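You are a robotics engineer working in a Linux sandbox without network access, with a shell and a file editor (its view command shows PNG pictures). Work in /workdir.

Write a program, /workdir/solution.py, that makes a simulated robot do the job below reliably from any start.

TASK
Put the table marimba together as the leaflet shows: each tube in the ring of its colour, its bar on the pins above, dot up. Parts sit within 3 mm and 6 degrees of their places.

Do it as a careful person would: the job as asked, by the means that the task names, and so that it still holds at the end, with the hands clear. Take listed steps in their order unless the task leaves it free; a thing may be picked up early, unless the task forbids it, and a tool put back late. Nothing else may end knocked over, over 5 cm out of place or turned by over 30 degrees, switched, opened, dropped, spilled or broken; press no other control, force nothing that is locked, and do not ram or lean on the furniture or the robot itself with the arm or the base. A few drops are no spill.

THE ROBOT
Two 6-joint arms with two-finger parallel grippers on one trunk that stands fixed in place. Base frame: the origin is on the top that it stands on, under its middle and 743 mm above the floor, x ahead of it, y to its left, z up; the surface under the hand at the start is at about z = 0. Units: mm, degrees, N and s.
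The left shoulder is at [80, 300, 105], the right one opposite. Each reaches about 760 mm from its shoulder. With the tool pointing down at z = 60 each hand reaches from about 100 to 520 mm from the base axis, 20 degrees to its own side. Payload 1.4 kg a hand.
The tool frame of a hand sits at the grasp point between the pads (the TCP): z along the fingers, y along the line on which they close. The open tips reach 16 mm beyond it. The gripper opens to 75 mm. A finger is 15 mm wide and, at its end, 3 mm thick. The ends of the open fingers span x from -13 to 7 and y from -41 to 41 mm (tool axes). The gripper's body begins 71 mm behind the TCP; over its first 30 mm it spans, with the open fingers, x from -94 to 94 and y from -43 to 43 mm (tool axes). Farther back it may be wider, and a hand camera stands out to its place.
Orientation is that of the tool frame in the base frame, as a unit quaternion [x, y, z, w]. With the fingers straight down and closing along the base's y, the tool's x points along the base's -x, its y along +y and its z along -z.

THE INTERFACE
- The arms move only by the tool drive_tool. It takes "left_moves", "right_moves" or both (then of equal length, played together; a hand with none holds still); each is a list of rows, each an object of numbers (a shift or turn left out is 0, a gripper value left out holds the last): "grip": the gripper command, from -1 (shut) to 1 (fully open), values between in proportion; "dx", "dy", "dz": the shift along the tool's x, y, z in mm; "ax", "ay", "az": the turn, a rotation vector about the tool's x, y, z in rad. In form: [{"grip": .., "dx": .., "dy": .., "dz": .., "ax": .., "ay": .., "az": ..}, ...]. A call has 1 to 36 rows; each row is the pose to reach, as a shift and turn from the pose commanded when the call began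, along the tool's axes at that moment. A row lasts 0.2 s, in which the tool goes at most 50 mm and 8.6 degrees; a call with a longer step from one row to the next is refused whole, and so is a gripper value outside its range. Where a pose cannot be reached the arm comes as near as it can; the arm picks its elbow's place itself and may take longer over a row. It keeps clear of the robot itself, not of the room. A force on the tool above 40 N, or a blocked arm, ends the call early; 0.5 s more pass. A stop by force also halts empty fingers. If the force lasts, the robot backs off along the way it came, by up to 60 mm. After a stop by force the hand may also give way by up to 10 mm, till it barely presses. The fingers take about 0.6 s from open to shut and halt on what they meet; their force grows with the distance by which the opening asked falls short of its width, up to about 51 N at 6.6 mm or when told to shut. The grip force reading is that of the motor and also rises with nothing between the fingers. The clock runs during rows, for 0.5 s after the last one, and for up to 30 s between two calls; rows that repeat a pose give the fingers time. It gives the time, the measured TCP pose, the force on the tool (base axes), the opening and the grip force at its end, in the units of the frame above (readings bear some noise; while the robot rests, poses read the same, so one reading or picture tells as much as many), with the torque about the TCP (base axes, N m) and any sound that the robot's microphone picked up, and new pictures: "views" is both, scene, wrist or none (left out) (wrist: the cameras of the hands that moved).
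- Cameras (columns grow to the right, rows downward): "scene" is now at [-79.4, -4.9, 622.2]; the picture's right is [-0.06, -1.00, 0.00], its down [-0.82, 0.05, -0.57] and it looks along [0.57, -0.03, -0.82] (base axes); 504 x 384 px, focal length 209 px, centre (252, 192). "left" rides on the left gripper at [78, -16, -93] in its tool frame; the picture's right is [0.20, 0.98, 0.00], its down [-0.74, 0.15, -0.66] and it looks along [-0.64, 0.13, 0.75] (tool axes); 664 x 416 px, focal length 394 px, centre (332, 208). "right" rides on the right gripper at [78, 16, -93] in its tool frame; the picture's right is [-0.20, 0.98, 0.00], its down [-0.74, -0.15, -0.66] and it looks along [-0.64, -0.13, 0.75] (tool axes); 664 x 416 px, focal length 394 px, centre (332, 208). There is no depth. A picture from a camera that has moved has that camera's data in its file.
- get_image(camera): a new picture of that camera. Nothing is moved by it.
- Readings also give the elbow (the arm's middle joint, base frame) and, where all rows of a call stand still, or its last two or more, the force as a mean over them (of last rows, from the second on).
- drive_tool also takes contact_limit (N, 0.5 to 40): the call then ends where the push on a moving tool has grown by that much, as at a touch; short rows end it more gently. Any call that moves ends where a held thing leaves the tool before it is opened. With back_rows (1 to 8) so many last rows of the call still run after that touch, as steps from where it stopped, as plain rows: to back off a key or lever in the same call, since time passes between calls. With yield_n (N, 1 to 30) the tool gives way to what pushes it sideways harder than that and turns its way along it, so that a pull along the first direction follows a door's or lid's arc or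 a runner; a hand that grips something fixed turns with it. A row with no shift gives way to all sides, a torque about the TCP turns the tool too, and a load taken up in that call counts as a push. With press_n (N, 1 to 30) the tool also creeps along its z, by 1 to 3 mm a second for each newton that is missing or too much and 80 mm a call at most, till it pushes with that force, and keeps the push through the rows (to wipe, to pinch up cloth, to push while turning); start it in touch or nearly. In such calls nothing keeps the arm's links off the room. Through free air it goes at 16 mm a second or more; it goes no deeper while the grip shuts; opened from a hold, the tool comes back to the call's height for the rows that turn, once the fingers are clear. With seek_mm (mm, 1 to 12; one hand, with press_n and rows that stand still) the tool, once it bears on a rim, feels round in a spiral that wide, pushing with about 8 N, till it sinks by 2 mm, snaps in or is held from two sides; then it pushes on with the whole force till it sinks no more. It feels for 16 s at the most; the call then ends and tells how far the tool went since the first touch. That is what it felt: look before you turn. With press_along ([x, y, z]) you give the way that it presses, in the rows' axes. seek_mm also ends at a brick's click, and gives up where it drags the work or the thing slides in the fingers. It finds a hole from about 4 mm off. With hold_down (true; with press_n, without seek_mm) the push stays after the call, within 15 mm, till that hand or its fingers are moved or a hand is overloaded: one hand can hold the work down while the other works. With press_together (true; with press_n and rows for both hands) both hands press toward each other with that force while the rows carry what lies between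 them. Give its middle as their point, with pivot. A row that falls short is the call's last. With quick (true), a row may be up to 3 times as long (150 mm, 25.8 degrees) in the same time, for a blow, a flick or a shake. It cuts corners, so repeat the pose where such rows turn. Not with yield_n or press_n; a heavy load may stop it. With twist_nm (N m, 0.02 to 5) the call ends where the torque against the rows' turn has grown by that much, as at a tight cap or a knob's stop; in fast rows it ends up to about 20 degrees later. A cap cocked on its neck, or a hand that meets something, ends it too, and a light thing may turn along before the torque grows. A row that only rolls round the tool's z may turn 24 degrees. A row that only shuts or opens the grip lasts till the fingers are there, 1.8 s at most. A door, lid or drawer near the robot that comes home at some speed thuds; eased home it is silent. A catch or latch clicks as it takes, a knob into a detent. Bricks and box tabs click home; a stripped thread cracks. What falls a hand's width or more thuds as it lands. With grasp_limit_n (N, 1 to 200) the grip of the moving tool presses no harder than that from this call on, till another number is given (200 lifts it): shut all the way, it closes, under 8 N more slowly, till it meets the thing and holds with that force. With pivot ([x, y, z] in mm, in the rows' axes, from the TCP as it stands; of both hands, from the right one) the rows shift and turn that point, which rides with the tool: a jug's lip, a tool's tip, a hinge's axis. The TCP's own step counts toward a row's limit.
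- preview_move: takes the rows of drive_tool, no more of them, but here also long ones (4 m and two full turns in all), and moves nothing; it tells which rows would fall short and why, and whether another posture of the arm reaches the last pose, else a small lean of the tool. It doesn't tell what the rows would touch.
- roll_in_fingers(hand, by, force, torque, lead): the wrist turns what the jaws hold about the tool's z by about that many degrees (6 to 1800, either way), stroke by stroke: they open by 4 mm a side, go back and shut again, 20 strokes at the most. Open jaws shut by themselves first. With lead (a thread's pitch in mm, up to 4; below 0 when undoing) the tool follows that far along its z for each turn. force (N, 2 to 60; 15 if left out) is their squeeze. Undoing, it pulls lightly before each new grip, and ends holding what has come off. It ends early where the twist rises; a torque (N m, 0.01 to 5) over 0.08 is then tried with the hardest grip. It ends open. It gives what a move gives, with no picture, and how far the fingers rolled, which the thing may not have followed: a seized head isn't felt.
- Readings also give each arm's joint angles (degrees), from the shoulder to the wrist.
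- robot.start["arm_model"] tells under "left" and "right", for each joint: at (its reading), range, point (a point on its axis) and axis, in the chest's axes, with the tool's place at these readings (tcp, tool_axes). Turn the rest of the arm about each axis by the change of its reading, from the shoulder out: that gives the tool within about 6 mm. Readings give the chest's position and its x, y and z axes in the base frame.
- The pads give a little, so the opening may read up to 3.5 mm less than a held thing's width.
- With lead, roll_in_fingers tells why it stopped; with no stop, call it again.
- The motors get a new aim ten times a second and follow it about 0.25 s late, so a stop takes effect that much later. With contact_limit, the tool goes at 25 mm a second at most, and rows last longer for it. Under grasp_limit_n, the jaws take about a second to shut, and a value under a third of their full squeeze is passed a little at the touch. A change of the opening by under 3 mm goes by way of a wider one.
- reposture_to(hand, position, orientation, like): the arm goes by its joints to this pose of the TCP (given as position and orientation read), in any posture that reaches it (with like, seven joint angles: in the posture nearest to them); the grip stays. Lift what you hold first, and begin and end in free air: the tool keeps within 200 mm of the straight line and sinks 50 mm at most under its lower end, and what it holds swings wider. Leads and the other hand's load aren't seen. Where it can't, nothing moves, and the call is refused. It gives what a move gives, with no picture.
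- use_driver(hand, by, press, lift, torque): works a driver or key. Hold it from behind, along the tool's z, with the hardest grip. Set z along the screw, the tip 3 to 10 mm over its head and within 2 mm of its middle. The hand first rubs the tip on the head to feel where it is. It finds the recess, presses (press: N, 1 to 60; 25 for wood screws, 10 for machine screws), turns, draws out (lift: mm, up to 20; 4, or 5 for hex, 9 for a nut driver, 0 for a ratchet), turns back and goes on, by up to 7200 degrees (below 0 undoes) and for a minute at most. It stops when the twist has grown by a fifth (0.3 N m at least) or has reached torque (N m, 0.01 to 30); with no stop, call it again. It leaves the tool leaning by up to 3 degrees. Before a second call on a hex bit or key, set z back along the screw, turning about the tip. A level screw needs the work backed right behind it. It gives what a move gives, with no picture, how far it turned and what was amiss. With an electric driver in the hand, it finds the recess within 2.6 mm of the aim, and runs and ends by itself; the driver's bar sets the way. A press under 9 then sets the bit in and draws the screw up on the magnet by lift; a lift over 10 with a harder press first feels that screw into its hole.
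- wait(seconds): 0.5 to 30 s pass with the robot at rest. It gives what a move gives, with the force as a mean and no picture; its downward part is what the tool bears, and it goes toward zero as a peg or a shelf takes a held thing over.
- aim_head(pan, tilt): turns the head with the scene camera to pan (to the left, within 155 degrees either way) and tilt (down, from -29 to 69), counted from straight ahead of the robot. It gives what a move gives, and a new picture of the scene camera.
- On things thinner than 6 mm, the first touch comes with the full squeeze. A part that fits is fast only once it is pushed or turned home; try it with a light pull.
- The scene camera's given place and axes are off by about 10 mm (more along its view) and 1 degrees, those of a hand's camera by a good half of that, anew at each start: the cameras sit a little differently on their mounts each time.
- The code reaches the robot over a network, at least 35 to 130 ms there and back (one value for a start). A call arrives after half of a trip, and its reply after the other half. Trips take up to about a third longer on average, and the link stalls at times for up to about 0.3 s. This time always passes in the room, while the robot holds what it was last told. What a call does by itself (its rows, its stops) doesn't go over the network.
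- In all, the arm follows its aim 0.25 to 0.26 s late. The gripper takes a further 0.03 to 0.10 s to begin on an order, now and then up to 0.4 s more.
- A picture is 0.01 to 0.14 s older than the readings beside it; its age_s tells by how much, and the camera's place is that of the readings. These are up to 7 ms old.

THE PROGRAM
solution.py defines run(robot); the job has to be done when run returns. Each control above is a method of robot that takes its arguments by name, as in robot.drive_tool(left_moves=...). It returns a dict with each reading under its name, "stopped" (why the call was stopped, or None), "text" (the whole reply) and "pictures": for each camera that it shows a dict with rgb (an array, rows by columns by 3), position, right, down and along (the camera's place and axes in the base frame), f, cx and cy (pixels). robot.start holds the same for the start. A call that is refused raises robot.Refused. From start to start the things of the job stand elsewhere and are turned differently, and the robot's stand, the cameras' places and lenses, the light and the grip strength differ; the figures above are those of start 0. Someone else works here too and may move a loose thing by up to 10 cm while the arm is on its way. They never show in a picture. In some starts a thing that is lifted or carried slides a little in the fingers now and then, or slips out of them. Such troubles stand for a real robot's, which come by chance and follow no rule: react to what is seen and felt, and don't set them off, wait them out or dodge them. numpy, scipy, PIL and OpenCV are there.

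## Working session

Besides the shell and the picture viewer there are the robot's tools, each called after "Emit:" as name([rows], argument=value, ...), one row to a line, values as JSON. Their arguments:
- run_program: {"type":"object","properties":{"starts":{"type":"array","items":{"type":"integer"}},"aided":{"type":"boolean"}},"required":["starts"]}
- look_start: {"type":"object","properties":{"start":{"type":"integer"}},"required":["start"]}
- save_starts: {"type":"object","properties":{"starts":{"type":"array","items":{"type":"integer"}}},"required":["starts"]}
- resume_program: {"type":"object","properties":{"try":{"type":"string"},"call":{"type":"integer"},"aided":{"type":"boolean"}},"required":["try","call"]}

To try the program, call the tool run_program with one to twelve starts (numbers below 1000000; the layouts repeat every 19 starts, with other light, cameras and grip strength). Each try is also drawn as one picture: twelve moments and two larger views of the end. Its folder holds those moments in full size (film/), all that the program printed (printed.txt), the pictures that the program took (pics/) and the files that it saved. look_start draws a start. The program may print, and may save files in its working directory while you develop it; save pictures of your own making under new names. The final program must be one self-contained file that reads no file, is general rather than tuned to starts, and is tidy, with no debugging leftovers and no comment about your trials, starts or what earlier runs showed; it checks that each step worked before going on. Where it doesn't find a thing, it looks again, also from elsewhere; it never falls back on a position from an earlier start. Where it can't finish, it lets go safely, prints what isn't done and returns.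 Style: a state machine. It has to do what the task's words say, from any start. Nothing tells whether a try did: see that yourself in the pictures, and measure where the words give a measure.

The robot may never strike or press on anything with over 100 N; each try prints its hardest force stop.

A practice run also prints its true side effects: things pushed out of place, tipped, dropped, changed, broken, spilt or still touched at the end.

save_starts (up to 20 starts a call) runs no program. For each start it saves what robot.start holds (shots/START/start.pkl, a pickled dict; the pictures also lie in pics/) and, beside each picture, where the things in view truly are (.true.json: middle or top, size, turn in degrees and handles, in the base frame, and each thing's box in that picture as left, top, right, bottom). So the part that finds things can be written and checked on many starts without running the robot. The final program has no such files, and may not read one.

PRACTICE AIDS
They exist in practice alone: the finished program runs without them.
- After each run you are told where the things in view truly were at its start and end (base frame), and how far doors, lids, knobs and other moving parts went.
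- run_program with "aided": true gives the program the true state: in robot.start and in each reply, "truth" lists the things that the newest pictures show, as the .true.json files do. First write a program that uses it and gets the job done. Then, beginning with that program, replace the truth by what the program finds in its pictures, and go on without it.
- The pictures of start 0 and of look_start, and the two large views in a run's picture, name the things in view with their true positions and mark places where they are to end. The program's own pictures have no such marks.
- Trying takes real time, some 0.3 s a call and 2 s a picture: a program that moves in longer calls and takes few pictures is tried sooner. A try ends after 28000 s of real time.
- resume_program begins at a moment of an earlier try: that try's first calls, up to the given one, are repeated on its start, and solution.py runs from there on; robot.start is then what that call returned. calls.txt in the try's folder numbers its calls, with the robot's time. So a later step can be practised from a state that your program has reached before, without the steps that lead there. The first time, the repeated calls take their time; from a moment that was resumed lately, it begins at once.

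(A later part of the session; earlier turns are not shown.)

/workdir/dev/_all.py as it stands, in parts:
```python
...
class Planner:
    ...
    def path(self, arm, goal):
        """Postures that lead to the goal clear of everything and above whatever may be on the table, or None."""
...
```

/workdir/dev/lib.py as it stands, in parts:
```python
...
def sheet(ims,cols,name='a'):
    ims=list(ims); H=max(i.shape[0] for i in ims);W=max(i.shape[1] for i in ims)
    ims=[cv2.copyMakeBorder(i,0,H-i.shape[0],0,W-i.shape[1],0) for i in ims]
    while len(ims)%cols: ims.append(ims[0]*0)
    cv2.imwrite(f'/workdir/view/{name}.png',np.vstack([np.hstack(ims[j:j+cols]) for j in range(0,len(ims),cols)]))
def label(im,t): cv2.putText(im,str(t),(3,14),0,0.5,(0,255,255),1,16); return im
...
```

Emit:
run_program(starts=[21,26,33,55,24,29], aided=true)

```text
start 21: the program ran to its end; ended at 2190 s after 549 calls; force stops 0; side effects: none; picture: runs/039_start21/film.png
truly, at the start (base frame, mm): marimba frame middle [336.0, -14.0, 81.0], turned -89.0 degrees; red-collared tube middle [205.0, 0.0, 53.0], turned -118.0 degrees; red-dotted bar middle [117.0, -102.0, 8.0], turned -20.0 degrees; orange-collared tube middle [252.0, -574.0, 47.0], turned -155.0 degrees; orange-dotted bar middle [393.0, 202.0, 8.0], turned 94.0 degrees; yellow-collared tube middle [367.0, 266.0, 40.0], turned 55.0 degrees; yellow-dotted bar middle [344.0, -408.0, 8.0], turned 14.0 degrees; green-collared tube middle [196.0, 261.0, 35.0], turned 130.0 degrees; green-dotted bar middle [482.0, -271.0, 8.0], turned -131.0 degrees; blue-dotted bar middle [323.0, 469.0, 8.0], turned 50.0 degrees; leaflet middle [632.0, 389.0, 133.0], turned -90.0 degrees; beeswax tin lid middle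 [660.0, -240.0, 27.0], turned -90.0 degrees; beeswax tin middle [660.0, -240.0, 15.0], turned -90.0 degrees; marimba mallet middle [640.0, -420.0, 11.0], turned -86.0 degrees; marimba mallet middle [640.0, -470.0, 11.0], turned -95.0 degrees
truly, at the end (base frame, mm): marimba frame middle [336.0, -14.0, 81.0], turned -89.0 degrees; red-dotted bar middle [333.0, 97.0, 149.0], turned 91.0 degrees; orange-dotted bar middle [334.0, 41.0, 149.0], turned 91.0 degrees; yellow-collared tube middle [336.0, -13.0, 99.0], turned -139.0 degrees; yellow-dotted bar middle [430.0, -87.0, 81.0], turned -89.0 degrees; green-collared tube middle [337.0, -70.0, 103.0], turned 48.0 degrees; green-dotted bar middle [482.0, -271.0, 8.0], turned -131.0 degrees; blue-collared tube middle [339.0, -126.0, 107.0], turned -165.0 degrees; leaflet middle [632.0, 389.0, 133.0], turned -90.0 degrees
[40 190s] seat: FORCED red tube
[68 287s] set_down: the red tube is not where it was
[104 415s] seat: the right arm was stopped: stopped in row 27 (right hand): DROP
[137 603s] search: not found: red tube
[171 805s] search: not found: red tube
slid red tube 9mm 1deg True
slid red tube 5mm 41deg True
[294 1117s] seat: FORCED green tube
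slid green tube 0mm 0deg False
[315 1191s] set_down: the left arm was stopped: stopped in row 21 (left hand): DROP
[375 1339s] seat: FORCED blue tube
[416 1448s] seat: FORCED orange bar
[433 1498s] seat: FORCED yellow bar
[474 1731s] search: not found: yellow bar
[512 1961s] search: not found: yellow bar
[548 2184s] search: not found: yellow bar
[549 2190s] Not in place: yellow bar, green bar, blue bar

start 26: the program ran to its end; ended at 1229 s after 431 calls; force stops 0; side effects: mb bar green was dropped, not set down; mb bar yellow was dropped, not set down; mb bar blue was dropped, not set down; picture: runs/039_start26/film.png
truly, at the start (base frame, mm): marimba frame middle [306.0, 0.0, 81.0], turned 104.0 degrees; red-collared tube middle [468.0, 258.0, 53.0], turned 166.0 degrees; red-dotted bar middle [498.0, -1.0, 8.0], turned -171.0 degrees; orange-dotted bar middle [302.0, 238.0, 8.0], turned -90.0 degrees; yellow-collared tube middle [482.0, 376.0, 40.0], turned -102.0 degrees; yellow-dotted bar middle [423.0, -359.0, 8.0], turned -75.0 degrees; green-dotted bar middle [77.0, -161.0, 8.0], turned 86.0 degrees; blue-collared tube middle [278.0, -257.0, 31.0], turned 34.0 degrees; blue-dotted bar middle [310.0, 353.0, 8.0], turned 80.0 degrees; leaflet middle [663.0, 294.0, 133.0], turned -86.0 degrees; beeswax tin lid middle [660.0, -240.0, 27.0], turned -90.0 degrees; beeswax tin middle [660.0, -240.0, 15.0], turned -90.0 degrees; marimba mallet middle [640.0, -420.0, 11.0], turned -86.0 degrees; marimba mallet middle [640.0, -470.0, 11.0], turned -95.0 degrees
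truly, at the end (base frame, mm): marimba frame middle [306.0, 0.0, 81.0], turned 104.0 degrees; red-collared tube middle [333.0, -108.0, 85.0], turned 138.0 degrees; red-dotted bar middle [332.0, -108.0, 149.0], turned 104.0 degrees; orange-collared tube middle [320.0, -54.0, 91.0], turned -56.0 degrees; orange-dotted bar middle [319.0, -55.0, 149.0], turned -76.0 degrees; yellow-collared tube middle [306.0, 0.0, 99.0], turned -136.0 degrees; yellow-dotted bar middle [305.0, 1.0, 149.0], turned -76.0 degrees; green-collared tube middle [293.0, 54.0, 103.0], turned -87.0 degrees; green-dotted bar middle [293.0, 54.0, 149.0], turned 104.0 degrees; blue-collared tube middle [280.0, 110.0, 107.0], turned 116.0 degrees; blue-dotted bar middle [280.0, 109.0, 149.0], turned 104.0 degrees
[67 225s] seat: FORCED orange tube
[98 319s] set_down: the orange tube is not where it was
slid red bar 1mm 4deg True
[275 773s] seat: FORCED yellow bar
[317 898s] set_down: FORCED green bar
slid green bar 3mm 5deg True
[338 973s] seat: a pose is out of reach
[378 1073s] seat: FORCED blue bar
[431 1229s] The marimba is put together.

start 33: the program ran to its end; ended at 969 s after 352 calls; force stops 0; side effects: none; picture: runs/039_start33/film.png
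truly, at the start (base frame, mm): marimba frame middle [450.0, -81.0, 81.0], turned 176.0 degrees; red-dotted bar middle [247.0, -302.0, 8.0], turned 102.0 degrees; orange-collared tube middle [413.0, -404.0, 47.0], turned -155.0 degrees; orange-dotted bar middle [154.0, 173.0, 8.0], turned 17.0 degrees; yellow-collared tube middle [359.0, 458.0, 40.0], turned -138.0 degrees; yellow-dotted bar middle [171.0, -121.0, 8.0], turned -148.0 degrees; green-collared tube middle [192.0, 307.0, 35.0], turned -160.0 degrees; green-dotted bar middle [519.0, -250.0, 8.0], turned 107.0 degrees; blue-dotted bar middle [321.0, 324.0, 8.0], turned 95.0 degrees; leaflet middle [576.0, 350.0, 133.0], turned -92.0 degrees; beeswax tin lid middle [660.0, -240.0, 27.0], turned -90.0 degrees; beeswax tin middle [660.0, -240.0, 15.0], turned -90.0 degrees; marimba mallet middle [640.0, -420.0, 11.0], turned -86.0 degrees
truly, at the end (base frame, mm): marimba frame middle [268.0, -71.0, 81.0], turned 175.0 degrees; red-collared tube middle [379.0, -81.0, 85.0], turned 27.0 degrees; red-dotted bar middle [379.0, -81.0, 149.0], turned -5.0 degrees; orange-collared tube middle [323.0, -77.0, 91.0], turned 175.0 degrees; orange-dotted bar middle [324.0, -77.0, 149.0], turned -5.0 degrees; yellow-dotted bar middle [269.0, -72.0, 149.0], turned 175.0 degrees; green-dotted bar middle [212.0, -67.0, 149.0], turned 174.0 degrees; blue-collared tube middle [157.0, -61.0, 107.0], turned -108.0 degrees; blue-dotted bar middle [156.0, -60.0, 149.0], turned -5.0 degrees; leaflet middle [576.0, 350.0, 133.0], turned -92.0 degrees
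slid red tube 0mm 3deg True
slid orange tube 0mm 0deg False
[110 385s] seat: the orange tube has shifted in the fingers
slid orange tube 0mm 0deg False
slid orange tube 0mm 0deg False
[118 411s] set_down: the orange tube is not where it was
[352 969s] The marimba is put together.

start 55: the program ran to its end; ended at 1894 s after 526 calls; force stops 0; side effects: none; picture: runs/039_start55/film.png
truly, at the start (base frame, mm): marimba frame middle [391.0, 192.0, 81.0], turned -127.0 degrees; red-collared tube middle [728.0, 461.0, 53.0], turned 108.0 degrees; red-dotted bar middle [117.0, 120.0, 8.0], turned 55.0 degrees; orange-collared tube middle [121.0, -121.0, 47.0], turned -32.0 degrees; orange-dotted bar middle [528.0, 370.0, 8.0], turned -129.0 degrees; yellow-collared tube middle [534.0, 508.0, 40.0], turned -49.0 degrees; yellow-dotted bar middle [315.0, -115.0, 8.0], turned 179.0 degrees; green-collared tube middle [342.0, 411.0, 35.0], turned 74.0 degrees; green-dotted bar middle [233.0, 322.0, 8.0], turned -40.0 degrees; blue-collared tube middle [-91.0, -60.0, 31.0], turned 111.0 degrees; blue-dotted bar middle [428.0, 563.0, 8.0], turned 2.0 degrees; beeswax tin lid middle [438.0, -212.0, 27.0], turned -135.0 degrees; beeswax tin middle [438.0, -212.0, 15.0], turned -135.0 degrees; marimba mallet middle [297.0, -326.0, 11.0], turned -131.0 degrees; marimba mallet middle [262.0, -361.0, 11.0], turned -140.0 degrees
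truly, at the end (base frame, mm): marimba frame middle [391.0, 192.0, 81.0], turned -127.0 degrees; red-collared tube middle [459.0, 281.0, 85.0], turned -165.0 degrees; red-dotted bar middle [421.0, 179.0, 159.0], turned -92.0 degrees; orange-collared tube middle [425.0, 237.0, 91.0], turned -102.0 degrees; orange-dotted bar middle [528.0, 370.0, 8.0], turned -129.0 degrees; yellow-collared tube middle [391.0, 191.0, 99.0], turned -66.0 degrees; yellow-dotted bar middle [315.0, -115.0, 8.0], turned 179.0 degrees; green-collared tube middle [357.0, 148.0, 103.0], turned 28.0 degrees; green-dotted bar middle [233.0, 322.0, 8.0], turned -40.0 degrees; blue-collared tube middle [323.0, 103.0, 107.0], turned 117.0 degrees; marimba mallet middle [262.0, -361.0, 11.0], turned -140.0 degrees; marimba mallet middle [297.0, -326.0, 11.0], turned -131.0 degrees; beeswax tin lid middle [438.0, -212.0, 27.0], turned -135.0 degrees; beeswax tin middle [438.0, -212.0, 15.0], turned -135.0 degrees
[41 201s] set_down: FORCED red tube
[144 489s] seat: FORCED orange tube
[225 689s] seat: FORCED yellow tube
[304 898s] seat: FORCED green tube
[335 1000s] set_down: the green tube is not where it was
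[403 1184s] seat: FORCED red bar
[415 1246s] search: the frame is not where it was
[430 1338s] search: the frame is not where it was
[438 1378s] search: the frame is not where it was
[467 1560s] search: the frame is not where it was
[507 1796s] search: not found: red bar
[514 1830s] search: the frame is not where it was
[525 1887s] search: the frame is not where it was
[526 1894s] Not in place: red bar, orange bar, yellow bar, green bar, blue bar

start 24: the program ran to its end; ended at 1071 s after 376 calls; force stops 0; side effects: none; picture: runs/039_start24/film.png
truly, at the start (base frame, mm): marimba frame middle [294.0, 183.0, 81.0], turned -91.0 degrees; red-collared tube middle [426.0, 381.0, 53.0], turned -103.0 degrees; red-dotted bar middle [482.0, -89.0, 8.0], turned 125.0 degrees; orange-collared tube middle [245.0, -70.0, 47.0], turned -93.0 degrees; orange-dotted bar middle [417.0, 708.0, 8.0], turned -104.0 degrees; yellow-collared tube middle [362.0, 409.0, 40.0], turned -53.0 degrees; yellow-dotted bar middle [203.0, -226.0, 8.0], turned 106.0 degrees; green-collared tube middle [576.0, 237.0, 35.0], turned 164.0 degrees; green-dotted bar middle [503.0, 102.0, 8.0], turned -160.0 degrees; blue-collared tube middle [426.0, -272.0, 31.0], turned -71.0 degrees; blue-dotted bar middle [335.0, 494.0, 8.0], turned -110.0 degrees; marimba mallet middle [640.0, -270.0, 11.0], turned -95.0 degrees; marimba mallet middle [640.0, -220.0, 11.0], turned -86.0 degrees; beeswax tin lid middle [660.0, -40.0, 27.0], turned -90.0 degrees; beeswax tin middle [660.0, -40.0, 15.0], turned -90.0 degrees
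truly, at the end (base frame, mm): marimba frame middle [294.0, 183.0, 81.0], turned -91.0 degrees; red-dotted bar middle [295.0, 296.0, 149.0], turned 89.0 degrees; orange-collared tube middle [294.0, 239.0, 91.0], turned -69.0 degrees; orange-dotted bar middle [294.0, 238.0, 149.0], turned 89.0 degrees; yellow-collared tube middle [293.0, 183.0, 99.0], turned -28.0 degrees; yellow-dotted bar middle [293.0, 182.0, 149.0], turned -91.0 degrees; green-collared tube middle [293.0, 127.0, 103.0], turned 166.0 degrees; green-dotted bar middle [292.0, 127.0, 149.0], turned -91.0 degrees; blue-collared tube middle [291.0, 70.0, 107.0], turned -48.0 degrees; blue-dotted bar middle [290.0, 71.0, 149.0], turned -92.0 degrees
[34 144s] seat: FORCED red tube
[115 354s] seat: FORCED yellow tube
slid red bar 7mm 3deg True
[242 665s] seat: FORCED orange bar
[286 853s] fetch: the fingers do not get around the orange bar
slid yellow bar 6mm 4deg True
[376 1070s] The marimba is put together.

start 29: the program ran to its end; ended at 1330 s after 379 calls; force stops 0; side effects: none; picture: runs/039_start29/film.png
truly, at the start (base frame, mm): marimba frame middle [333.0, 160.0, 81.0], turned -177.0 degrees; red-collared tube middle [481.0, 545.0, 53.0], turned -132.0 degrees; red-dotted bar middle [155.0, -138.0, 8.0], turned 36.0 degrees; orange-collared tube middle [481.0, -146.0, 47.0], turned -9.0 degrees; orange-dotted bar middle [311.0, 513.0, 8.0], turned 139.0 degrees; yellow-collared tube middle [354.0, 663.0, 40.0], turned 108.0 degrees; yellow-dotted bar middle [413.0, -350.0, 8.0], turned 90.0 degrees; green-dotted bar middle [160.0, 24.0, 8.0], turned 84.0 degrees; blue-collared tube middle [400.0, -59.0, 31.0], turned -169.0 degrees; blue-dotted bar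 middle [371.0, 354.0, 8.0], turned -134.0 degrees; marimba mallet middle [640.0, -270.0, 11.0], turned -95.0 degrees; marimba mallet middle [640.0, -220.0, 11.0], turned -86.0 degrees; beeswax tin lid middle [660.0, -40.0, 27.0], turned -90.0 degrees; beeswax tin middle [660.0, -40.0, 15.0], turned -90.0 degrees
truly, at the end (base frame, mm): marimba frame middle [285.0, 141.0, 81.0], turned -174.0 degrees; red-collared tube middle [396.0, 154.0, 85.0], turned 176.0 degrees; red-dotted bar middle [396.0, 154.0, 149.0], turned 6.0 degrees; orange-collared tube middle [341.0, 147.0, 91.0], turned 29.0 degrees; orange-dotted bar middle [340.0, 148.0, 149.0], turned 6.0 degrees; yellow-collared tube middle [285.0, 140.0, 99.0], turned -14.0 degrees; yellow-dotted bar middle [258.0, 133.0, 149.0], turned 12.0 degrees; green-collared tube middle [230.0, 135.0, 103.0], turned 133.0 degrees; green-dotted bar middle [292.0, -109.0, 8.0], turned 31.0 degrees; blue-collared tube middle [174.0, 128.0, 107.0], turned 128.0 degrees; blue-dotted bar middle [371.0, 354.0, 8.0], turned -134.0 degrees
[150 488s] seat: the left arm was stopped: stopped in row 17 (left hand): DROP
[176 585s] set_down: the green tube is not where it was
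slid green tube 3mm 1deg True
[213 679s] fetch: the blue tube is not where it was
[268 820s] seat: the left arm was stopped: stopped in row 11 (left hand): DROP
[307 917s] seat: FORCED yellow bar
[315 951s] search: the frame is not where it was
[330 1021s] search: the frame is not where it was
[373 1301s] search: not found: yellow bar
[379 1330s] search: the frame is not where it was
[379 1330s] recover: a pose is out of reach
[379 1330s] recover: a pose is out of reach
[379 1330s] recover: a pose is out of reach
[379 1330s] recover: a pose is out of reach
[379 1330s] giving up: a pose is out of reach
[379 1330s] giving up: a pose is out of reach
[379 1330s] giving up: a pose is out of reach
[379 1330s] Not in place: yellow bar, green bar, blue bar
```

```bash
cd /workdir; cat src/47_things.py; ls runs/039_start21 runs/039_start21/pics | head -20; cat dev/snap.py dev/sn.py dev/d9.py
```

```text
# ---------------------------------------------------------------- the things of the job

PICK_OPENING, RELEASE_OPENING, BOARD_OPENING = 50.0, 46.0, 32.0


def resting(T, shift, degrees):
    """The covariance, in its own axes, of a thing that rests on the table in the pose T."""
    return carried(pose(rotation=T[:3, :3].T), spread((shift, shift, 0.3), (0.05, 0.05, degrees)))


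def pinch(point, pitch, spot):
    """The tool, tipped about its closing line, with the spot between its pads at the point."""
    return pose(point) @ turned(Y, 180 - pitch) @ pose(-np.array(spot))


def around(axis, points, spins, depths):
    """Tool poses in the axes of a long thing: at points on its axis, from the sides, with the fingertips past it."""
    upright = turned(Y, 90.0 * axis[2])
    tools = np.array([upright @ pinch(0 * Z, pitch, (0, 0, 16 - depth)) @ turned(Z, way)
                      for pitch in np.arange(-48, 49, 12.0) for depth in depths for way in (0.0, 180.0)])
    return (pose(points)[:, None, None] @ turned(axis, spins)[:, None] @ tools).reshape(-1, 4, 4)


def about(point, T):
    return pose(point) @ T @ pose(-point)


def tip_height(tool):
    """The height of the fingertips' lowest corner."""
    return apply(tool, [(7, 0, 16), (-5, 0, 16), (-17, 0, 2)])[..., 2].min(axis=-1)


class Thing(Body):
    """A rigid thing with its solids and its edges. found tells whether its pose is known."""

    found, last_seen = False, None

    def lose(self):
        if self.found:
            self.found, self.last_seen = False, self.place()

    def stays_at(self, T):
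        now = self.place()
        return self.found and np.linalg.norm(now[:3, 3] - T[:3, 3]) < 20 and angle_between(now[:3, 2], T[:3, 2]) < 8

    def obstacles(self):
        return moved(self.place(), self.solids) if self.found else []

    def slack(self):
        """The covariance of a push that the thing may have had."""
        if self.parent is None:
            return resting(self.local, 10, 7) + (0 if self.upright() else spread(6, 6))
        if isinstance(self.parent, Frame):
            return spread(5, 5)
        return carried(inverse(self.local), spread((6, 1, 6), (3, 8, 4)))

    def upright(self):
        return True

    def shows_its_colour(self, picture, T):
        """Whether the picture has the right colours for the thing at that pose; None if it does not tell."""
        return True


class Frame(Thing):
    name, solids = "frame", FRAME_SOLIDS + PINS

    def __init__(self, belief):
        super().__init__(belief)
        self.seated = []

    def obstacles(self):
        """While the frame is lost, all the room where it may be counts."""
        if self.found or self.last_seen is None:
            return super().obstacles()
        return moved(self.last_seen, [box((-END_OUT - 100, -END_HALF - 100, 0), (END_OUT + 100, END_HALF + 100, PIN_Z))])

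    def edges(self, eye):
        """Its own edges and, counting less, those of the parts in it."""
        models = [frame_edges(eye)]
        for part in self.seated:
            model = placed(part.local, part.edges(apply(inverse(part.local), eye)))
            models.append(model._replace(length=0.3 * model.length))
        return joined(models)


class Part(Thing):
    """A tube or a bar.

    rests are its poses on the table, the proper one first. grasps are tool poses in its axes, spins
    the turns that leave it as it is, and slants the ways in which the closing fingers may stand
    askew, each with a cost. seat is its pose in the frame; it enters the seat at the height entry
    over that, and the points keys lead the way.
    """

    width = 2 * BAR_HALF

    def __init__(self, belief, index):
        super().__init__(belief)
        self.index, self.name = index, f"{COLOURS[index]} {type(self).__name__.lower()}"

    def upright(self):
        """Whether the part rests on the table the right way up."""
        return self.place()[2, 2] > 0.995 and abs(self.place()[2, 3] - self.rests[0, 2, 3]) < 3

    def rests_like(self, T, eye):
        """The poses of rest on the table that look much like T from the eye."""
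        middle = self.balls[:, :3].mean(axis=0)
        for rest in self.rests:
            change = angle_between(rest[:3, 2], Z) - angle_between(T[:3, 2], Z)
            if abs(change) < 20:
                ray = apply(T, middle) - eye
                point = eye + ray * (apply(rest, middle)[2] - eye[2]) / ray[2]
                yield pose(point, turn(unit(np.cross(Z, T[:3, 2])), change) @ T[:3, :3]) @ pose(-middle)

    def looseness(self, grasps):
        """A cost for holding the part far from its middle, or with the very fingertips."""
        reach = apply(inverse(grasps), self.balls[:, :3].mean(axis=0))
        return (reach[:, 0] / 25) ** 2 + np.maximum(reach[:, 2], 0) / 8

    def in_seat(self):
        """Whether the part, riding on the frame, is well within what the task allows."""
        off = inverse(self.seat) @ self.local
        return np.linalg.norm(off[:3, 3]) < 2.8 and angle_between(off[:3, 2], Z) < 4.5

    def upside_down(self):
        return False

    def painted(self, picture, T, points):
        paint = paint_at(picture, T, points)
        return None if paint is None else paint == self.index


class Tube(Part):
    spins, slants = turned(Z, np.arange(0, 360, 10.0)), [(np.eye(4), 0)]
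    deep = [pinch(-COLLAR_HEIGHT / 2 * Z, pitch, (-6, 0, -6)) for pitch in np.arange(-50, 66, 5.0)]
    shallow = [pinch(-COLLAR_HEIGHT / 2 * Z, pitch, (-3, 0, 2)) for pitch in np.arange(-112.5, 113, 7.5)]
    grasps, grasp_costs = np.array(deep + shallow), np.r_[np.zeros(len(deep)), np.full(len(shallow), 3.0)]

    def __init__(self, belief, index):
        super().__init__(belief, index)
        length = TUBE_LENGTHS[index]
        slope = np.degrees((COLLAR_RADIUS - TUBE_RADIUS) / (length - 15))
        self.rests = np.array([pose(length * Z), pose((length / 2, 0, COLLAR_RADIUS + 0.6)) @ turned(Y, 90 - slope)])
        self.seat = pose((seat_x(index), 0, SHELF_Z + COLLAR_RISE))
        self.entry, self.keys = length - COLLAR_RISE, np.array([-length * Z])
        self.solids = [cylinder(0, 0, -COLLAR_HEIGHT, 0, COLLAR_RADIUS), cylinder(0, 0, -length, 0, TUBE_RADIUS)]
        self.balls = np.array([[0, 0, -z, TUBE_RADIUS] for z in np.linspace(8, length - TUBE_RADIUS, 5)])

    def edges(self, eye):
        return tube_edges(eye, self.index)

    def shows_its_colour(self, picture, T):
        return self.painted(picture, T, collar_swatch(inverse(T)[:3, 3]))

    def opening(self, approach):
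        return PICK_OPENING

    def release(self, grasps):
        """How high over its seat the part is let go, so that the fingertips stay off the frame."""
        return np.maximum(0, 2.5 - COLLAR_RISE - tip_height(grasps))

    def last_resorts(self):
        """More grasps, for a part that lies badly, in groups with the width that they take."""
        spins, body = np.arange(0, 360, 10.0), np.linspace(10 - TUBE_LENGTHS[self.index], -26, 5)[:, None] * Z
        return [(around(Z, body, spins, (3, 6, 11)), 2 * TUBE_RADIUS),
                (around(Z, [-COLLAR_HEIGHT / 2 * Z], spins, (3, 6, 11)), self.width)]

    def layings(self, spots):
        """The poses in which the part may be let go to end up at each spot, and their costs."""
        return spots[:, None] @ self.spins, 0

    def fallen(self, picture, table, camera):
        """Guesses at the part's pose if it has fallen. The picture table is blind to all known things."""
        yield from spot_fallen_tubes(table, camera, self.index, 21)
        yield from spot_fallen_tubes(picture, camera, self.index, SHELF_Z + 21)


class Bar(Part):
    spins = turned(Z, np.array([0.0, 180.0]))
    slants = [(pose(abs(lean) / 3 * Z, turn(Z, yaw) @ turn(X, lean)), abs(yaw) / 4 + abs(lean) / 3) for yaw, lean in
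              [(0, 0), (0, 6), (0, -6), (12, 0), (-12, 0), (0, 11), (0, -11), (12, 6), (12, -6), (-12, 6), (-12, -6),
               (24, 0), (-24, 0), (24, 6), (24, -6), (-24, 6), (-24, -6)]]
    ways = np.array(list(itertools.product(np.arange(-25, 41, 5.0), np.arange(-60, 61, 12.0))))
    grasps = np.array([pinch((along, 0, 2.5 - BAR_THICK - tip_height(pinch(0 * Z, pitch, 0 * Z))), pitch, 0 * Z)
                       for pitch, along in ways])
    grasp_costs = ((ways[:, 1] + 4) / 20) ** 2
    rests = np.array([pose(BAR_THICK * Z), turned(X, 180.0)])

    def __init__(self, belief, index):
        super().__init__(belief, index)
        half = BAR_LENGTHS[index] / 2
        self.seat = flat_pose(seat_x(index), 0, RAIL_Z + BAR_THICK, 90)
        self.entry = PIN_Z - RAIL_Z
        self.keys = np.array([(side * NODE * 2 * half, 0, -BAR_THICK) for side in (1, -1)])
        self.solids = [box((-half, -BAR_HALF, -BAR_THICK), (half, BAR_HALF, 0))]
        self.balls = np.array([[x, y, -7.5, 7.5] for x in np.linspace(7 - half, half - 7, 7) for y in (-11, 11)])

    def edges(self, eye):
        return bar_edges(eye, self.index)

    def shows_its_colour(self, picture, T):
        """The upper side has its dot, and the underside is plain."""
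        rise = unit(inverse(T)[:3, 3])[2]
        if rise > 0.2:
            return self.painted(picture, T, DOT_SWATCH)
        uv = picture.project(apply(T, DOT_SWATCH + [[(x, 0, -BAR_THICK)] for x in (-24, 0, 24)]))
        if rise > -0.25 or not picture.open_at(uv).all():
            return None
        return bool(np.linalg.norm((0.5, -1, 0.5) @ picture.colours(uv).mean(axis=1)) < 6)

    def upside_down(self):
        return self.place()[2, 2] < -0.6

    def looseness(self, grasps):
        """A bar that has to be turned over is best held by one end, with the fingers pointing to the other."""
        if not self.upside_down():
            return super().looseness(grasps)
        along = grasps[:, 0, 3]
        return 30 - np.abs(along) / 4 + 20 * np.sign(along) * grasps[:, 0, 2] + 30 * np.abs(grasps[:, 2, 1])

    def topplings(self, grasp):
        """Ways to lay down a bar that is held by an end from its underside: tool poses about its place of rest.

        The other end is pressed on the table, and the bar turns between the pads as the hand comes down.
        Each way has a cost for how steeply the bar stands at first.
        """
        end, pad = np.sign(grasp[0, 3]), apply(grasp, 9 * Z)
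        foot = np.array([end * (5 - BAR_LENGTHS[self.index] / 2), 0, -BAR_THICK])
        slopes, pitches = np.array(list(itertools.product((72, 82, 92), (25, 0, -20)))).T
        share = np.linspace(0, 1, 8)[:, None]
        bar = about(foot, turned(Y, -end * (slopes + (5 - slopes) * share)))
        hand = about(pad, turned(Y, -end * share * (angle_between(grasp[:3, 2], -Z) - pitches)))
        return bar @ hand @ grasp, slopes / 4

    def opening(self, approach):
        return PICK_OPENING + 22 * abs(approach[0, 1])

    def release(self, grasps):
        return np.zeros(np.shape(grasps)[:-2])

    def last_resorts(self):
        points = [(x, 0, -BAR_THICK / 2) for x in np.arange(-60, 61, 15.0)]
        for roll in (0, 15, -15, 30, -30, 45, -45, 90):
            sides, corner = np.abs(turn(X, float(roll))[1, 1:]), np.abs(turn(X, float(roll))[2, 1:]) @ (BAR_HALF, -BAR_THICK / 2)
            depths = np.array([4, 8]) + max(corner, 0) * (roll < 90)
            yield around(X, points, (roll, roll + 180.0), depths), sides @ (self.width, BAR_THICK)

    def layings(self, spots):
        leans = np.repeat(np.arange(-54, 55, 18.0), 2)
        places = spots[:, None] @ turned(X, leans) @ np.tile(self.spins, (7, 1, 1))
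        places[..., 2, 3] -= apply(places, corners(self.solids[0]))[..., 2].min(axis=-1)
        return places, np.abs(leans) / 4

    def fallen(self, picture, table, camera):
        for index, T in itertools.chain(*(spot_bars(picture, camera, level + 25) for level in (0, SHELF_Z))):
            if index == self.index:
                yield from (T @ turned(X, roll) @ turned(Y, slope) for roll in (-40, 0, 40) for slope in (-18, 0, 18))
        for T in spot_strips(table, camera, 12, BAR_LENGTHS[self.index], self.width):
            yield from (T @ turned(X, 180.0) @ turned(Y, slope) for slope in (-12, 0, 12))
        for T in spot_strips(table, camera, BAR_HALF, BAR_LENGTHS[self.index], 24):
            yield from (T @ pose(BAR_HALF * Z) @ turned(X, roll) @ pose(BAR_THICK / 2 * Z) for roll in (90.0, -90.0))
runs/039_start21:
calls.txt
film
film.png
log.pkl
pics
printed.txt
solution.py
trace.txt

runs/039_start21/pics:
000_left.json
000_left.png
000_right.json
000_right.png
000_scene.json
000_scene.png
005_scene.json
005_scene.png
006_left.json
"""snap.py RUN N: pickles the job as it stood before call N+1 (replayed with the run's own code) as plain poses"""
from rp import *
import rp
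def full_replay(run,n):
    R=Replay(run,n); g={'__name__':'sol'}; exec(open(R.dir+'/solution.py').read(),g); J=[]
    init=g['Job'].__init__
    def i2(s,r): init(s,r); J.append(s)
    g['Job'].__init__=i2; g['_print']=lambda *a:None; g['_pk']=type('P',(),dict(dump=staticmethod(lambda *a:None))); here=os.getcwd(); os.chdir('/tmp')
    try: g['run'](R)
    except Done as e: print('replay:',e,R.n)
    os.chdir(here); return J[0],R,g
if __name__=='__main__':
  job,R,g=full_replay(sys.argv[1],int(sys.argv[2])); w=job.work
  pickle.dump(dict(start=R.start,known={t.name:t.place() for t in w.things if t.found},seated=[p.name for p in w.frame.seated],fences=[tuple(s) for s in w.fences],
  table={k:getattr(w.table,k) for k in('seen','bare','pale','wooden')},footholds=w.footholds,arms=[(a.q,a.errors,a.parent.local,a.camera.local) for a in w.arms],truth=R.truth),open(f'/tmp/snap_{sys.argv[1]}.pkl','wb'))
from lib import *
def restore(run):
    d=pickle.load(open(f'/tmp/snap_{run}.pkl','rb')); job=Job(type('R',(),dict(start=d['start']))); w=job.work
    for t in w.things:
        if t.name in d['known']: t.local=d['known'][t.name]; t.found=True
    for p in w.parts:
        if p.name in d['seated']: p.put(w.frame,p.seat,spread(1,1)); w.frame.seated.append(p)
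    w.fences=[Solid(*s) for s in d['fences']]; w.footholds=d['footholds']
    for k,v in d['table'].items(): setattr(w.table,k,v)
    for a,(q,e,p,c) in zip(w.arms,d['arms']): a.q=a.PARKED.copy(); a.errors=e; a.parent.local=p; a.camera.local=c; a.opening=75.
    return job,w,d
from d4 import *
D=list(drops('02[38]*')); ims=[]
for n in map(int,sys.argv[1:]):
    d=D[n]; print(n,d['name'],d['truth'])
    for k,v in enumerate(d['views']):
        w,view,part=scene(d,v); camera=view.camera.place(); table=view.picture.but(w.mask(*view,w.solids()))
        S=list(spot_strips(table,camera,12,BAR_LENGTHS[part.index],30)); print(' view',k,'shown',shown(d,v),[(T[:2,3].round().tolist(),round(yaw_of(T))) for T in S])
        im=cv2.resize(view.picture.rgb[:,:,::-1],None,fx=1,fy=1); im[table.blind>0]//=2
        best=None
        for G in part.fallen(view.picture,table,camera):
            if np.linalg.norm(middle(part,G)-d['truth']['centre'])>40: continue
            part.put(None,G,spread(10,12)); T,_,C=w.belief.expect(view.camera,part); f=view.picture.refine(w.shape(part),T,T,C,(9,7,5,3,2,2))
            P=camera@f.pose; print('     q%.2f s%3.0f e%3.0f t%3.0f'%(f.quality,f.support,np.linalg.norm(middle(part,P)-d['truth']['centre']),angle_between(P[:3,2],Z)),part.shows_its_colour(view.picture,f.pose))
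            if best is None or f.quality>best.quality: best=f
        if best: draw(view.picture,part.edges(inverse(best.pose)[:3,3]),best.pose,im,1)
        ims.append(im)
sheet(ims,3)
```

```bash
cd /workdir; cat src/35_detect.py; for s in 21 55 29; do ls runs/039_start$s/pics | tail -40 | tr '\n' ' '; echo; done
```

```text
# ---------------------------------------------------------------- finding things anywhere in a picture

# A tint is (log red/green, log blue/green), which light and shade leave much as it is.
PAINT_TINTS = np.array([[1.03, -0.15], [0.68, -0.70], [0.20, -1.0], [-0.68, -0.43], [-0.48, 0.52]])
CREAM_TINT, BAMBOO_TINT, ROSEWOOD_TINT = np.array([[0.12, -0.35], [0.14, -0.45], [0.55, -0.48]])


def tints(rgb):
    """The tint and, as a third value, the log of the brightness."""
    r, g, b = np.moveaxis(np.log(np.asarray(rgb, np.float32) + 8), -1, 0)
    return np.stack([r - g, b - g, (r + g + b) / 3], axis=-1)


def likeness(colours, tint, width):
    return np.exp(-0.5 * ((colours[..., :2] - tint) ** 2).sum(axis=-1) / width ** 2)


def woodiness(colours):
    return np.clip((colours[..., 0] - colours[..., 1] - 0.25) / 0.35, 0, 1) * (colours[..., 0] > 0.15)


def paints(colours):
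    """How much each colour is like each of the five paints in hue, which glare leaves as it is."""
    hues = [np.degrees(np.arctan2(c[..., 1], c[..., 0])) for c in (colours[..., None, :], PAINT_TINTS)]
    strength = np.clip(np.hypot(colours[..., :1], colours[..., 1:2]) / np.hypot(*PAINT_TINTS.T) * 2.5 - 0.5, 0, 1)
    return strength * np.exp(-0.5 * (wrap(hues[0] - hues[1]) / (12, 12, 13, 22, 28)) ** 2)


def paint_at(picture, T, points):
    """The index of the paint that most of the points show, or None."""
    uv = picture.project(apply(T, points))
    u, v = np.round(uv[picture.open_at(uv)]).astype(int).T
    votes = paints(tints(picture.rgb[v, u])).sum(axis=0)
    return int(votes.argmax()) if votes.max() > 0.3 * len(u) > 0 else None


class Overhead:
    """A picture redrawn as if seen from straight above, true to scale at one height."""

    def __init__(self, picture, camera, z, step=2.0):
        self.eye, self.step = camera[:3, 3], step
        reach = np.clip(1.9 * (self.eye[2] - z), 50, 850)
        span = np.arange(-reach, reach, step)
        x, y = np.meshgrid(self.eye[0] + span, self.eye[1] + span, indexing="ij")
        points = np.dstack([x, y, np.full_like(x, z)])
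        Q = apply(inverse(camera), points)
        uv = picture.project(Q).astype(np.float32)
        seen = picture.open_at(uv) & (Q[..., 2] > 30) & (np.hypot(*np.meshgrid(span, span)) < reach)
        left, top, width, height = cv2.boundingRect(seen.astype(np.uint8))
        crop = np.s_[top:top + max(height, 2), left:left + max(width, 2)]
        self.points, self.seen = points[crop], seen[crop].astype(np.float32)
        self.colours = cv2.remap(tints(picture.rgb), uv[crop], None, cv2.INTER_LINEAR)

    def ring(self, inner, outer, values=None):
        """Around each place, the mean colour or value between two radii; zero where most is unseen."""
        values = self.colours if values is None else values[..., None].astype(np.float32)
        span = self.step * np.arange(-int(outer / self.step) - 1, int(outer / self.step) + 2)
        radius = np.hypot(*np.meshgrid(span, span))
        kernel = np.clip(np.minimum(radius - inner, outer - radius) / self.step + 0.5, 0, 1)
        sums = cv2.filter2D(np.dstack([values * self.seen[..., None], self.seen]), -1, kernel / kernel.sum(),
                            borderType=cv2.BORDER_CONSTANT)
        return np.squeeze(sums[..., :-1] / np.maximum(sums[..., -1:], 0.1) * (sums[..., -1:] > 0.55))

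    def cell(self, point):
        return tuple(np.round((point - self.points[0, 0])[:2] / self.step).astype(int))

    def at(self, values, xy):
        """The values at places on the plane; zero outside."""
        index = ((xy[..., :2] - self.points[0, 0, :2]) / self.step).astype(np.float32)
        flat = index.reshape(len(index), -1, 2)
        return cv2.remap(values.astype(np.float32), flat[..., 1], flat[..., 0], cv2.INTER_LINEAR).reshape(xy.shape[:-1])

    def peaks(self, score, least, most=8):
        """The places of the best local maxima."""
        size = int(20 / self.step) | 1
        score = score.astype(np.float32)
        i, j = np.nonzero((score >= cv2.dilate(score, np.ones((size, size), np.uint8))) & (score > least))
        order = np.argsort(-score[i, j])[:most]
        return self.points[i[order], j[order]]

    def raised(self, point, z):
        """Where the ray through a place on the plane meets another height."""
        return self.eye + (point - self.eye) * (z - self.eye[2]) / (point[2] - self.eye[2])


def spot_tubes(picture, camera):
    """Guesses (colour index, pose) at standing tubes: a pale rim around a dark bore."""
    view = Overhead(picture, camera, np.mean(TUBE_LENGTHS))
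    bore, rim = view.ring(-2, 9), view.ring(12, 14.5)
    score = np.clip(rim[..., 2] - bore[..., 2], 0, 1) * (bore[..., 2] > 0) * likeness(rim, CREAM_TINT, 0.3)
    for point in view.peaks(score, 0.25):
        for i, length in enumerate(TUBE_LENGTHS):
            T = pose(view.raised(point, length))
            if paint_at(picture, inverse(camera) @ T, collar_swatch(view.eye - T[:3, 3])) == i:
                yield i, T


def tube_probes(length):
    """Points in and around a tube that is seen from its x side, with weights for bamboo and for paint there."""
    across = ((-19, -0.5), (-11, 0.35), (0, 0.3), (11, 0.35), (19, -0.5))
    probes = [(0, y, z, weight / 6, 0) for z in np.linspace(4 - length, -20, 6) for y, weight in across]
    probes += [(x, 0, -length - 9, -0.1, 0) for x in (-10, 10)] + [(0, y, -7, 0, -0.1) for y in (-23, 23)]
    probes += [(*point, -0.06, 0.1) for point in turn(Z, np.arange(-60, 61, 30.0)) @ (COLLAR_RADIUS, 0, -7)]
    return np.split(np.array(probes), [3], axis=1)


def spot_fallen_tubes(picture, camera, i, z):
    """Guesses at a tube that lies or leans at about that height: a strip of bamboo with its paint at one end.

    From each patch of bamboo, random steps of shrinking size improve the pixel, height, heading and slope.
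    """
    def poses(states):
        rays = np.c_[(states[:, :2] - picture.centre) / picture.f, np.ones(len(states))] @ camera[:3, :3].T
        middles = camera[:3, 3] + rays * (states[:, 2:3] - camera[2, 3]) / np.minimum(rays[:, 2:], -0.2)
        axes = (turn(Z, states[:, 3]) @ turn(Y, states[:, 4]))[..., 0]
        sides = unit(np.cross(rays, axes))
        return pose(middles + axes * TUBE_LENGTHS[i] / 2, np.stack([np.cross(sides, axes), sides, axes], axis=-1))

    colours, rng = tints(cv2.GaussianBlur(picture.rgb, (0, 0), 1.0)), np.random.default_rng(0)
    bamboo = likeness(colours, BAMBOO_TINT, 0.16)
    maps = np.dstack([bamboo, paints(colours)[..., i] * (1 - bamboo)]) - 0.4
    maps = (maps * (picture.blind == 0)[..., None]).astype(np.float32)
    points, weights = tube_probes(TUBE_LENGTHS[i])
    patches = cv2.GaussianBlur(maps[..., 0], (0, 0), 9)
    v, u = np.nonzero((patches >= cv2.dilate(patches, np.ones((41, 41), np.uint8))) & (patches > 0.1))
    for k in np.argsort(-patches[v, u])[:7]:
        states = np.array([(u[k], v[k], z, yaw, slope) for yaw in range(0, 360, 45) for slope in (-25, 0, 25)], float)
        for size in 0.72 ** np.arange(9):
            trials = states[:, None] + size * rng.normal(size=(len(states), 50, 5)) * (20, 20, 7, 20, 3)
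            trials[:, 0] = states
            uv = picture.project(apply(inverse(camera) @ poses(trials.reshape(-1, 5)), points)).astype(np.float32)
            scores = (cv2.remap(maps, uv, None, cv2.INTER_LINEAR) * weights).sum(axis=(1, 2)).reshape(len(states), -1)
            states, scores = trials[np.arange(len(states)), scores.argmax(axis=1)], scores.max(axis=1)
        yield from poses(states[(scores > 0.55) & (scores >= np.sort(scores)[-8])])


def spot_bars(picture, camera, z=BAR_THICK):
    """Guesses (colour index, pose) at bars that lie dot up: a disc of paint on a strip of wood."""
    view = Overhead(picture, camera, z)
    wood = woodiness(view.colours) * view.seen
    dot, around = view.ring(-2, 9), view.ring(14, 16.5)
    squares = (view.colours ** 2).sum(axis=-1)
    mottled = view.ring(-2, 9, squares) + view.ring(14, 16.5, squares) - (dot ** 2 + around ** 2).sum(axis=-1)
    contrast = ((dot - around) ** 2).sum(axis=-1)
    score = contrast / (contrast + np.abs(mottled) + 0.03) * view.ring(14, 16.5, wood) ** 2 * paints(dot).max(axis=-1)
    strip = np.array([(x, y, 0) for x in np.arange(-72, 73, 6.0) for y in (-27, -21, -15, -9, 9, 15, 21, 27)])
    for point in view.peaks(score * likeness(around, ROSEWOOD_TINT, 0.4), 0.15, 10):
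        trials = flat_pose(*point, np.arange(0, 180, 2.0))
        agreement = view.at(wood - view.seen / 2, apply(trials, strip)) @ np.sign(BAR_HALF - np.abs(strip[:, 1]))
        T = trials[agreement.argmax()]
        yield paint_at(picture, inverse(camera) @ T, DOT_SWATCH), T


def spot_frame(picture, camera, covered):
    """Guesses at the frame's pose: the row of coloured rings, or dots at the covered seats, on wood."""
    view, upper = (Overhead(picture, camera, z, 3.0) for z in (SHELF_Z, RAIL_Z + BAR_THICK))
    marks = []
    for i, tint in enumerate(PAINT_TINTS):
        plane, inner, outer = (upper, -3, DOT_RADIUS) if i in covered else (view, RING_IN, RING_OUT)
        paint = likeness(plane.colours, tint, 0.25)
        mark = np.clip(plane.ring(inner, outer, paint) - plane.ring(outer + 3, outer + 9, paint), 0, 0.4)
        marks.append(plane.at(cv2.dilate(mark, np.ones((3, 3), np.uint8)), view.points))
    wood = view.ring(-3, 45, woodiness(view.colours))
    marks = [((np.sqrt(mark) + 0.15) * wood).astype(np.float32) for mark in marks]
    best, best_yaw = np.zeros_like(wood), np.zeros_like(wood)
    for yaw in np.arange(0, 360, 3.0):
        shift = -turn(Z, yaw)[1::-1, 0] / view.step
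        score = sum(cv2.warpAffine(mark, np.c_[np.eye(2), seat_x(i) * shift], mark.shape[::-1], flags=cv2.INTER_NEAREST)
                    for i, mark in enumerate(marks))
        best_yaw[score > best] = yaw
        best = np.maximum(best, score)
    for point in view.peaks(best, 1.0, 3):
        yield flat_pose(point[0], point[1], 0, best_yaw[view.cell(point)])


def spot_strips(picture, camera, z, length, width):
    """Poses on the table, x along the strip, at which something of that size stands out from the table's blue."""
    view = Overhead(picture, camera, z, 3.0)
    wood = (np.clip(view.colours @ (2.5, -2.5, 0) - 0.7, -0.5, 0.5) * view.seen).astype(np.float32)
    span = view.step * np.arange(-int(length / 6) - 6, int(length / 6) + 7)
    grid = np.dstack(np.meshgrid(span, span, indexing="ij"))
    yaws, scores = np.arange(0, 180, 6.0), []
    for yaw in yaws:
        along, across = np.moveaxis(np.abs(grid @ turn(Z, yaw)[:2, :2]) - (length / 2, width / 2), -1, 0)
        inside, beside = (along < 0) & (across < 0), (along < 0) & (np.abs(across - 10) < 6)
        kernel = inside / inside.sum() - beside / beside.sum()
        scores.append(cv2.filter2D(wood, -1, kernel, borderType=cv2.BORDER_CONSTANT))
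    best, best_yaw = np.max(scores, axis=0), yaws[np.argmax(scores, axis=0)]
    for point in view.peaks(best, 0.55, 6):
        yield flat_pose(point[0], point[1], 0, best_yaw[view.cell(point)])
572_left.json 572_left.png 574_right.json 574_right.png 575_right.json 575_right.png 576_right.json 576_right.png 577_right.json 577_right.png 579_right.json 579_right.png 581_right.json 581_right.png 582_right.json 582_right.png 583_right.json 583_right.png 584_right.json 584_right.png 586_right.json 586_right.png 588_left.json 588_left.png 590_left.json 590_left.png 591_left.json 591_left.png 593_right.json 593_right.png 595_right.json 595_right.png 597_left.json 597_left.png 598_left.json 598_left.png 599_left.json 599_left.png 600_left.json 600_left.png 
545_right.json 545_right.png 547_right.json 547_right.png 548_right.json 548_right.png 550_right.json 550_right.png 552_left.json 552_left.png 554_right.json 554_right.png 555_right.json 555_right.png 557_scene.json 557_scene.png 558_scene.json 558_scene.png 559_scene.json 559_scene.png 560_left.json 560_left.png 561_left.json 561_left.png 562_left.json 562_left.png 566_scene.json 566_scene.png 567_scene.json 567_scene.png 568_scene.json 568_scene.png 569_left.json 569_left.png 571_left.json 571_left.png 572_left.json 572_left.png 573_left.json 573_left.png 
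393_left.json 393_left.png 394_left.json 394_left.png 395_left.json 395_left.png 398_right.json 398_right.png 399_right.json 399_right.png 401_right.json 401_right.png 404_left.json 404_left.png 406_left.json 406_left.png 407_left.json 407_left.png 410_left.json 410_left.png 412_right.json 412_right.png 414_right.json 414_right.png 416_right.json 416_right.png 417_right.json 417_right.png 418_right.json 418_right.png 421_scene.json 421_scene.png 422_scene.json 422_scene.png 423_scene.json 423_scene.png 424_left.json 424_left.png 425_left.json 425_left.png 
```

```bash
cd /workdir; cat dev/rp.py; cat > dev/v1.py <<'E'
from lib import *
# v1.py run a b [step] : sheet of pictures numbered a..b
run=glob.glob(f'/workdir/runs/{sys.argv[1]}')[0]; a,b=map(int,sys.argv[2:4]); step=int(sys.argv[4]) if len(sys.argv)>4 else 1
fs=[f for f in sorted(glob.glob(run+'/pics/*.png'),key=lambda f:int(os.path.basename(f).split('_')[0])) if a<=int(os.path.basename(f).split('_')[0])<=b][::step][:12]
sheet([label(cv2.resize(cv2.imread(f),None,fx=.75,fy=.75,interpolation=cv2.INTER_AREA),os.path.basename(f)) for f in fs],4)
E
cd dev; python v1.py 039_start21 478 520 2
```

```text
from lib import *
from PIL import Image
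class Done(BaseException): pass
class Replay:
    """Plays back a logged run; stops with Done when the calls differ or n is reached."""
    class Refused(Exception): pass
    def __init__(s,run,upto=10**9):
        s.dir=glob.glob(f'/workdir/runs/{run}*')[0]; s.start,s.log=pickle.load(open(s.dir+'/log.pkl','rb')); s.n=0; s.upto=upto
        s.truth={t['name']:t for t in s.start.get('truth',[])}
        s.files=sorted(glob.glob(s.dir+'/pics/*.png')); s.files=[f for f in s.files if not os.path.basename(f).startswith('000')]; s.k=0
    def __getattr__(s,name):
        def call(**kw):
            if s.n>=min(s.upto,len(s.log)): raise Done('end')
            n,k,r=s.log[s.n]
            if n!=name: raise Done(f'differs at {s.n}: {n} vs {name}')
            s.n+=1
            if isinstance(r,str): raise s.Refused(r)
            r=dict(r); r['pictures']={c:{**p,'rgb':s.rgb(s.n,c)} for c,p in r['pictures'].items()}
            s.truth.update({t['name']:t for t in r.get('truth',[])}); s.last=r
            return r
        return call
    def rgb(s,n,c):
        i=sum(len(r['pictures']) for _,_,r in s.log[:n-1] if not isinstance(r,str))
        return np.array(Image.open(sorted(s.files,key=lambda f:int(os.path.basename(f).split('_')[0]))[i]).convert('RGB'))
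def replay(run,upto,hook=None):
    """The job as it stood when it was about to make call upto+1."""
    R=Replay(run,upto); job=Job(R)
    if hook: hook(job,R)
    try: job.run()
    except Done as e: print('replay:',e,R.n)
    return job,R
def overlay(w,view,things,s=2):
    im=None
    for th in things:
        T=w.belief.expect(view.camera,th)[0]; im=draw(view.picture,w.shape(th)(inverse(T)[:3,3]),T,im,s)
    return im
```

View /workdir/view/a.png

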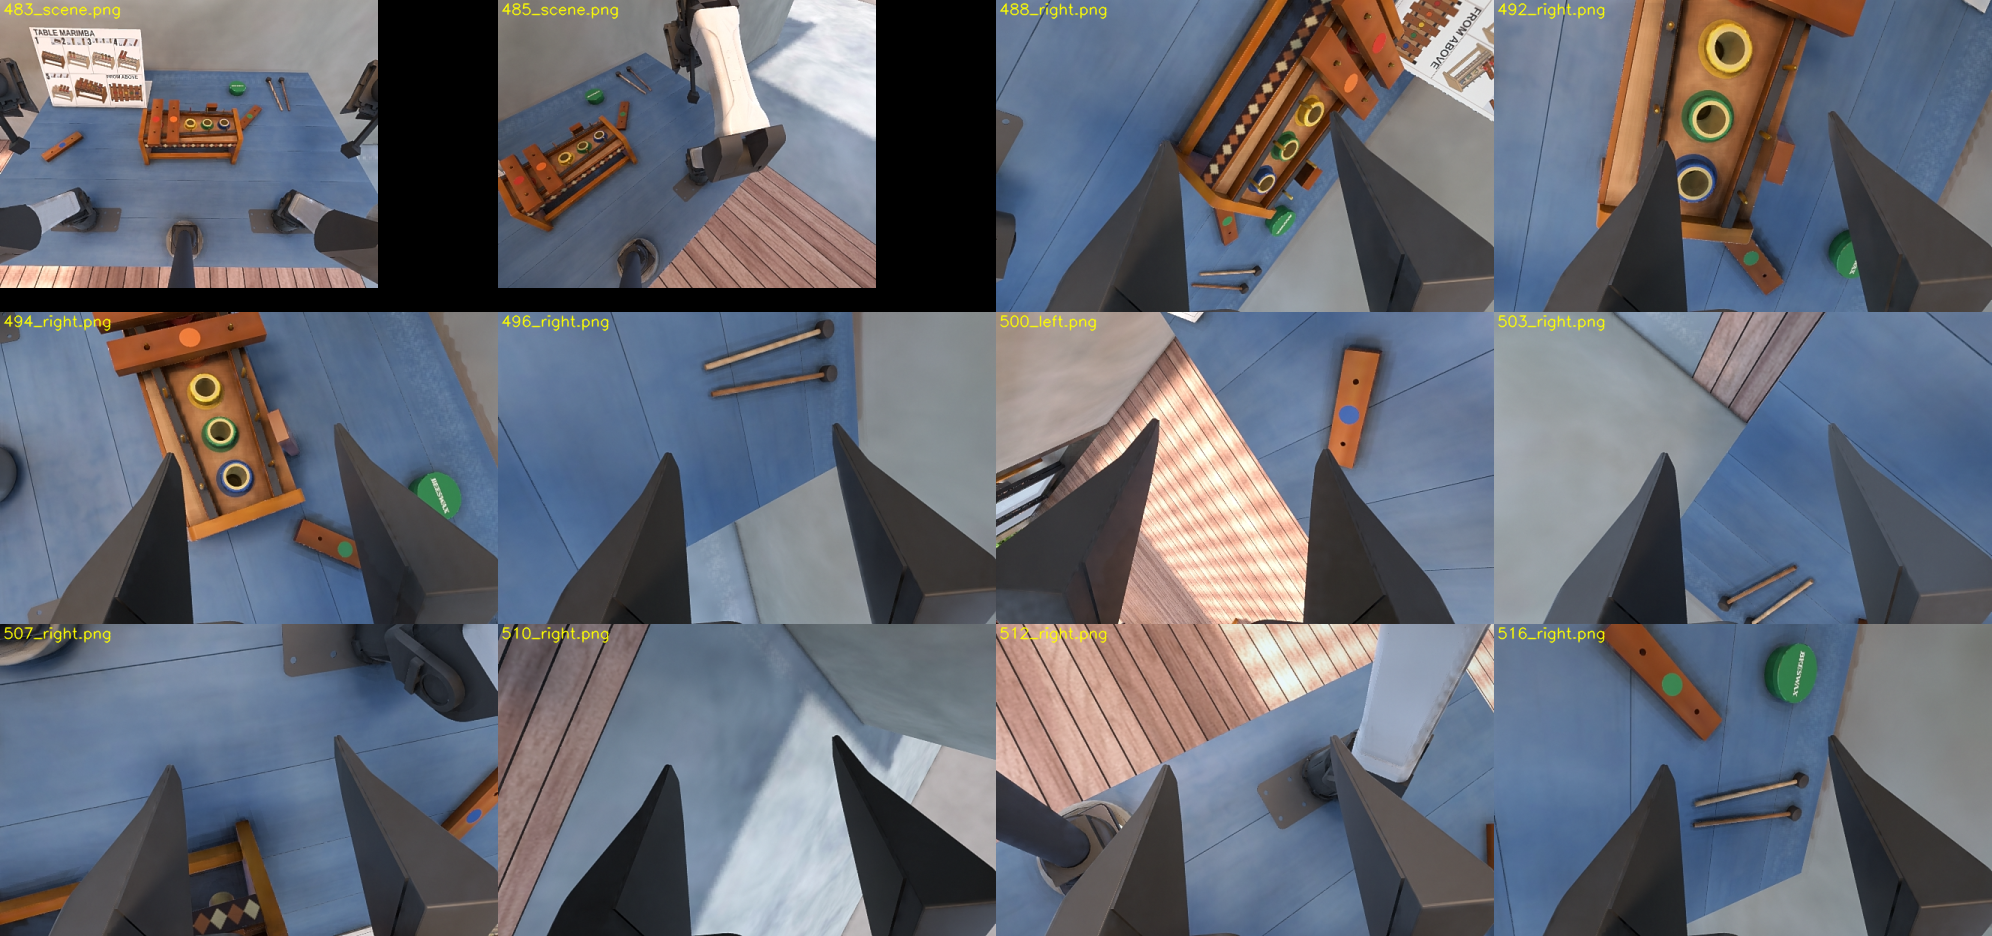

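```bash
cd /workdir/dev; python v1.py 039_start55 440 470 1; cp ../view/a.png ../view/b.png; python v1.py 039_start29 338 365 1
```

```text
(no output)
```

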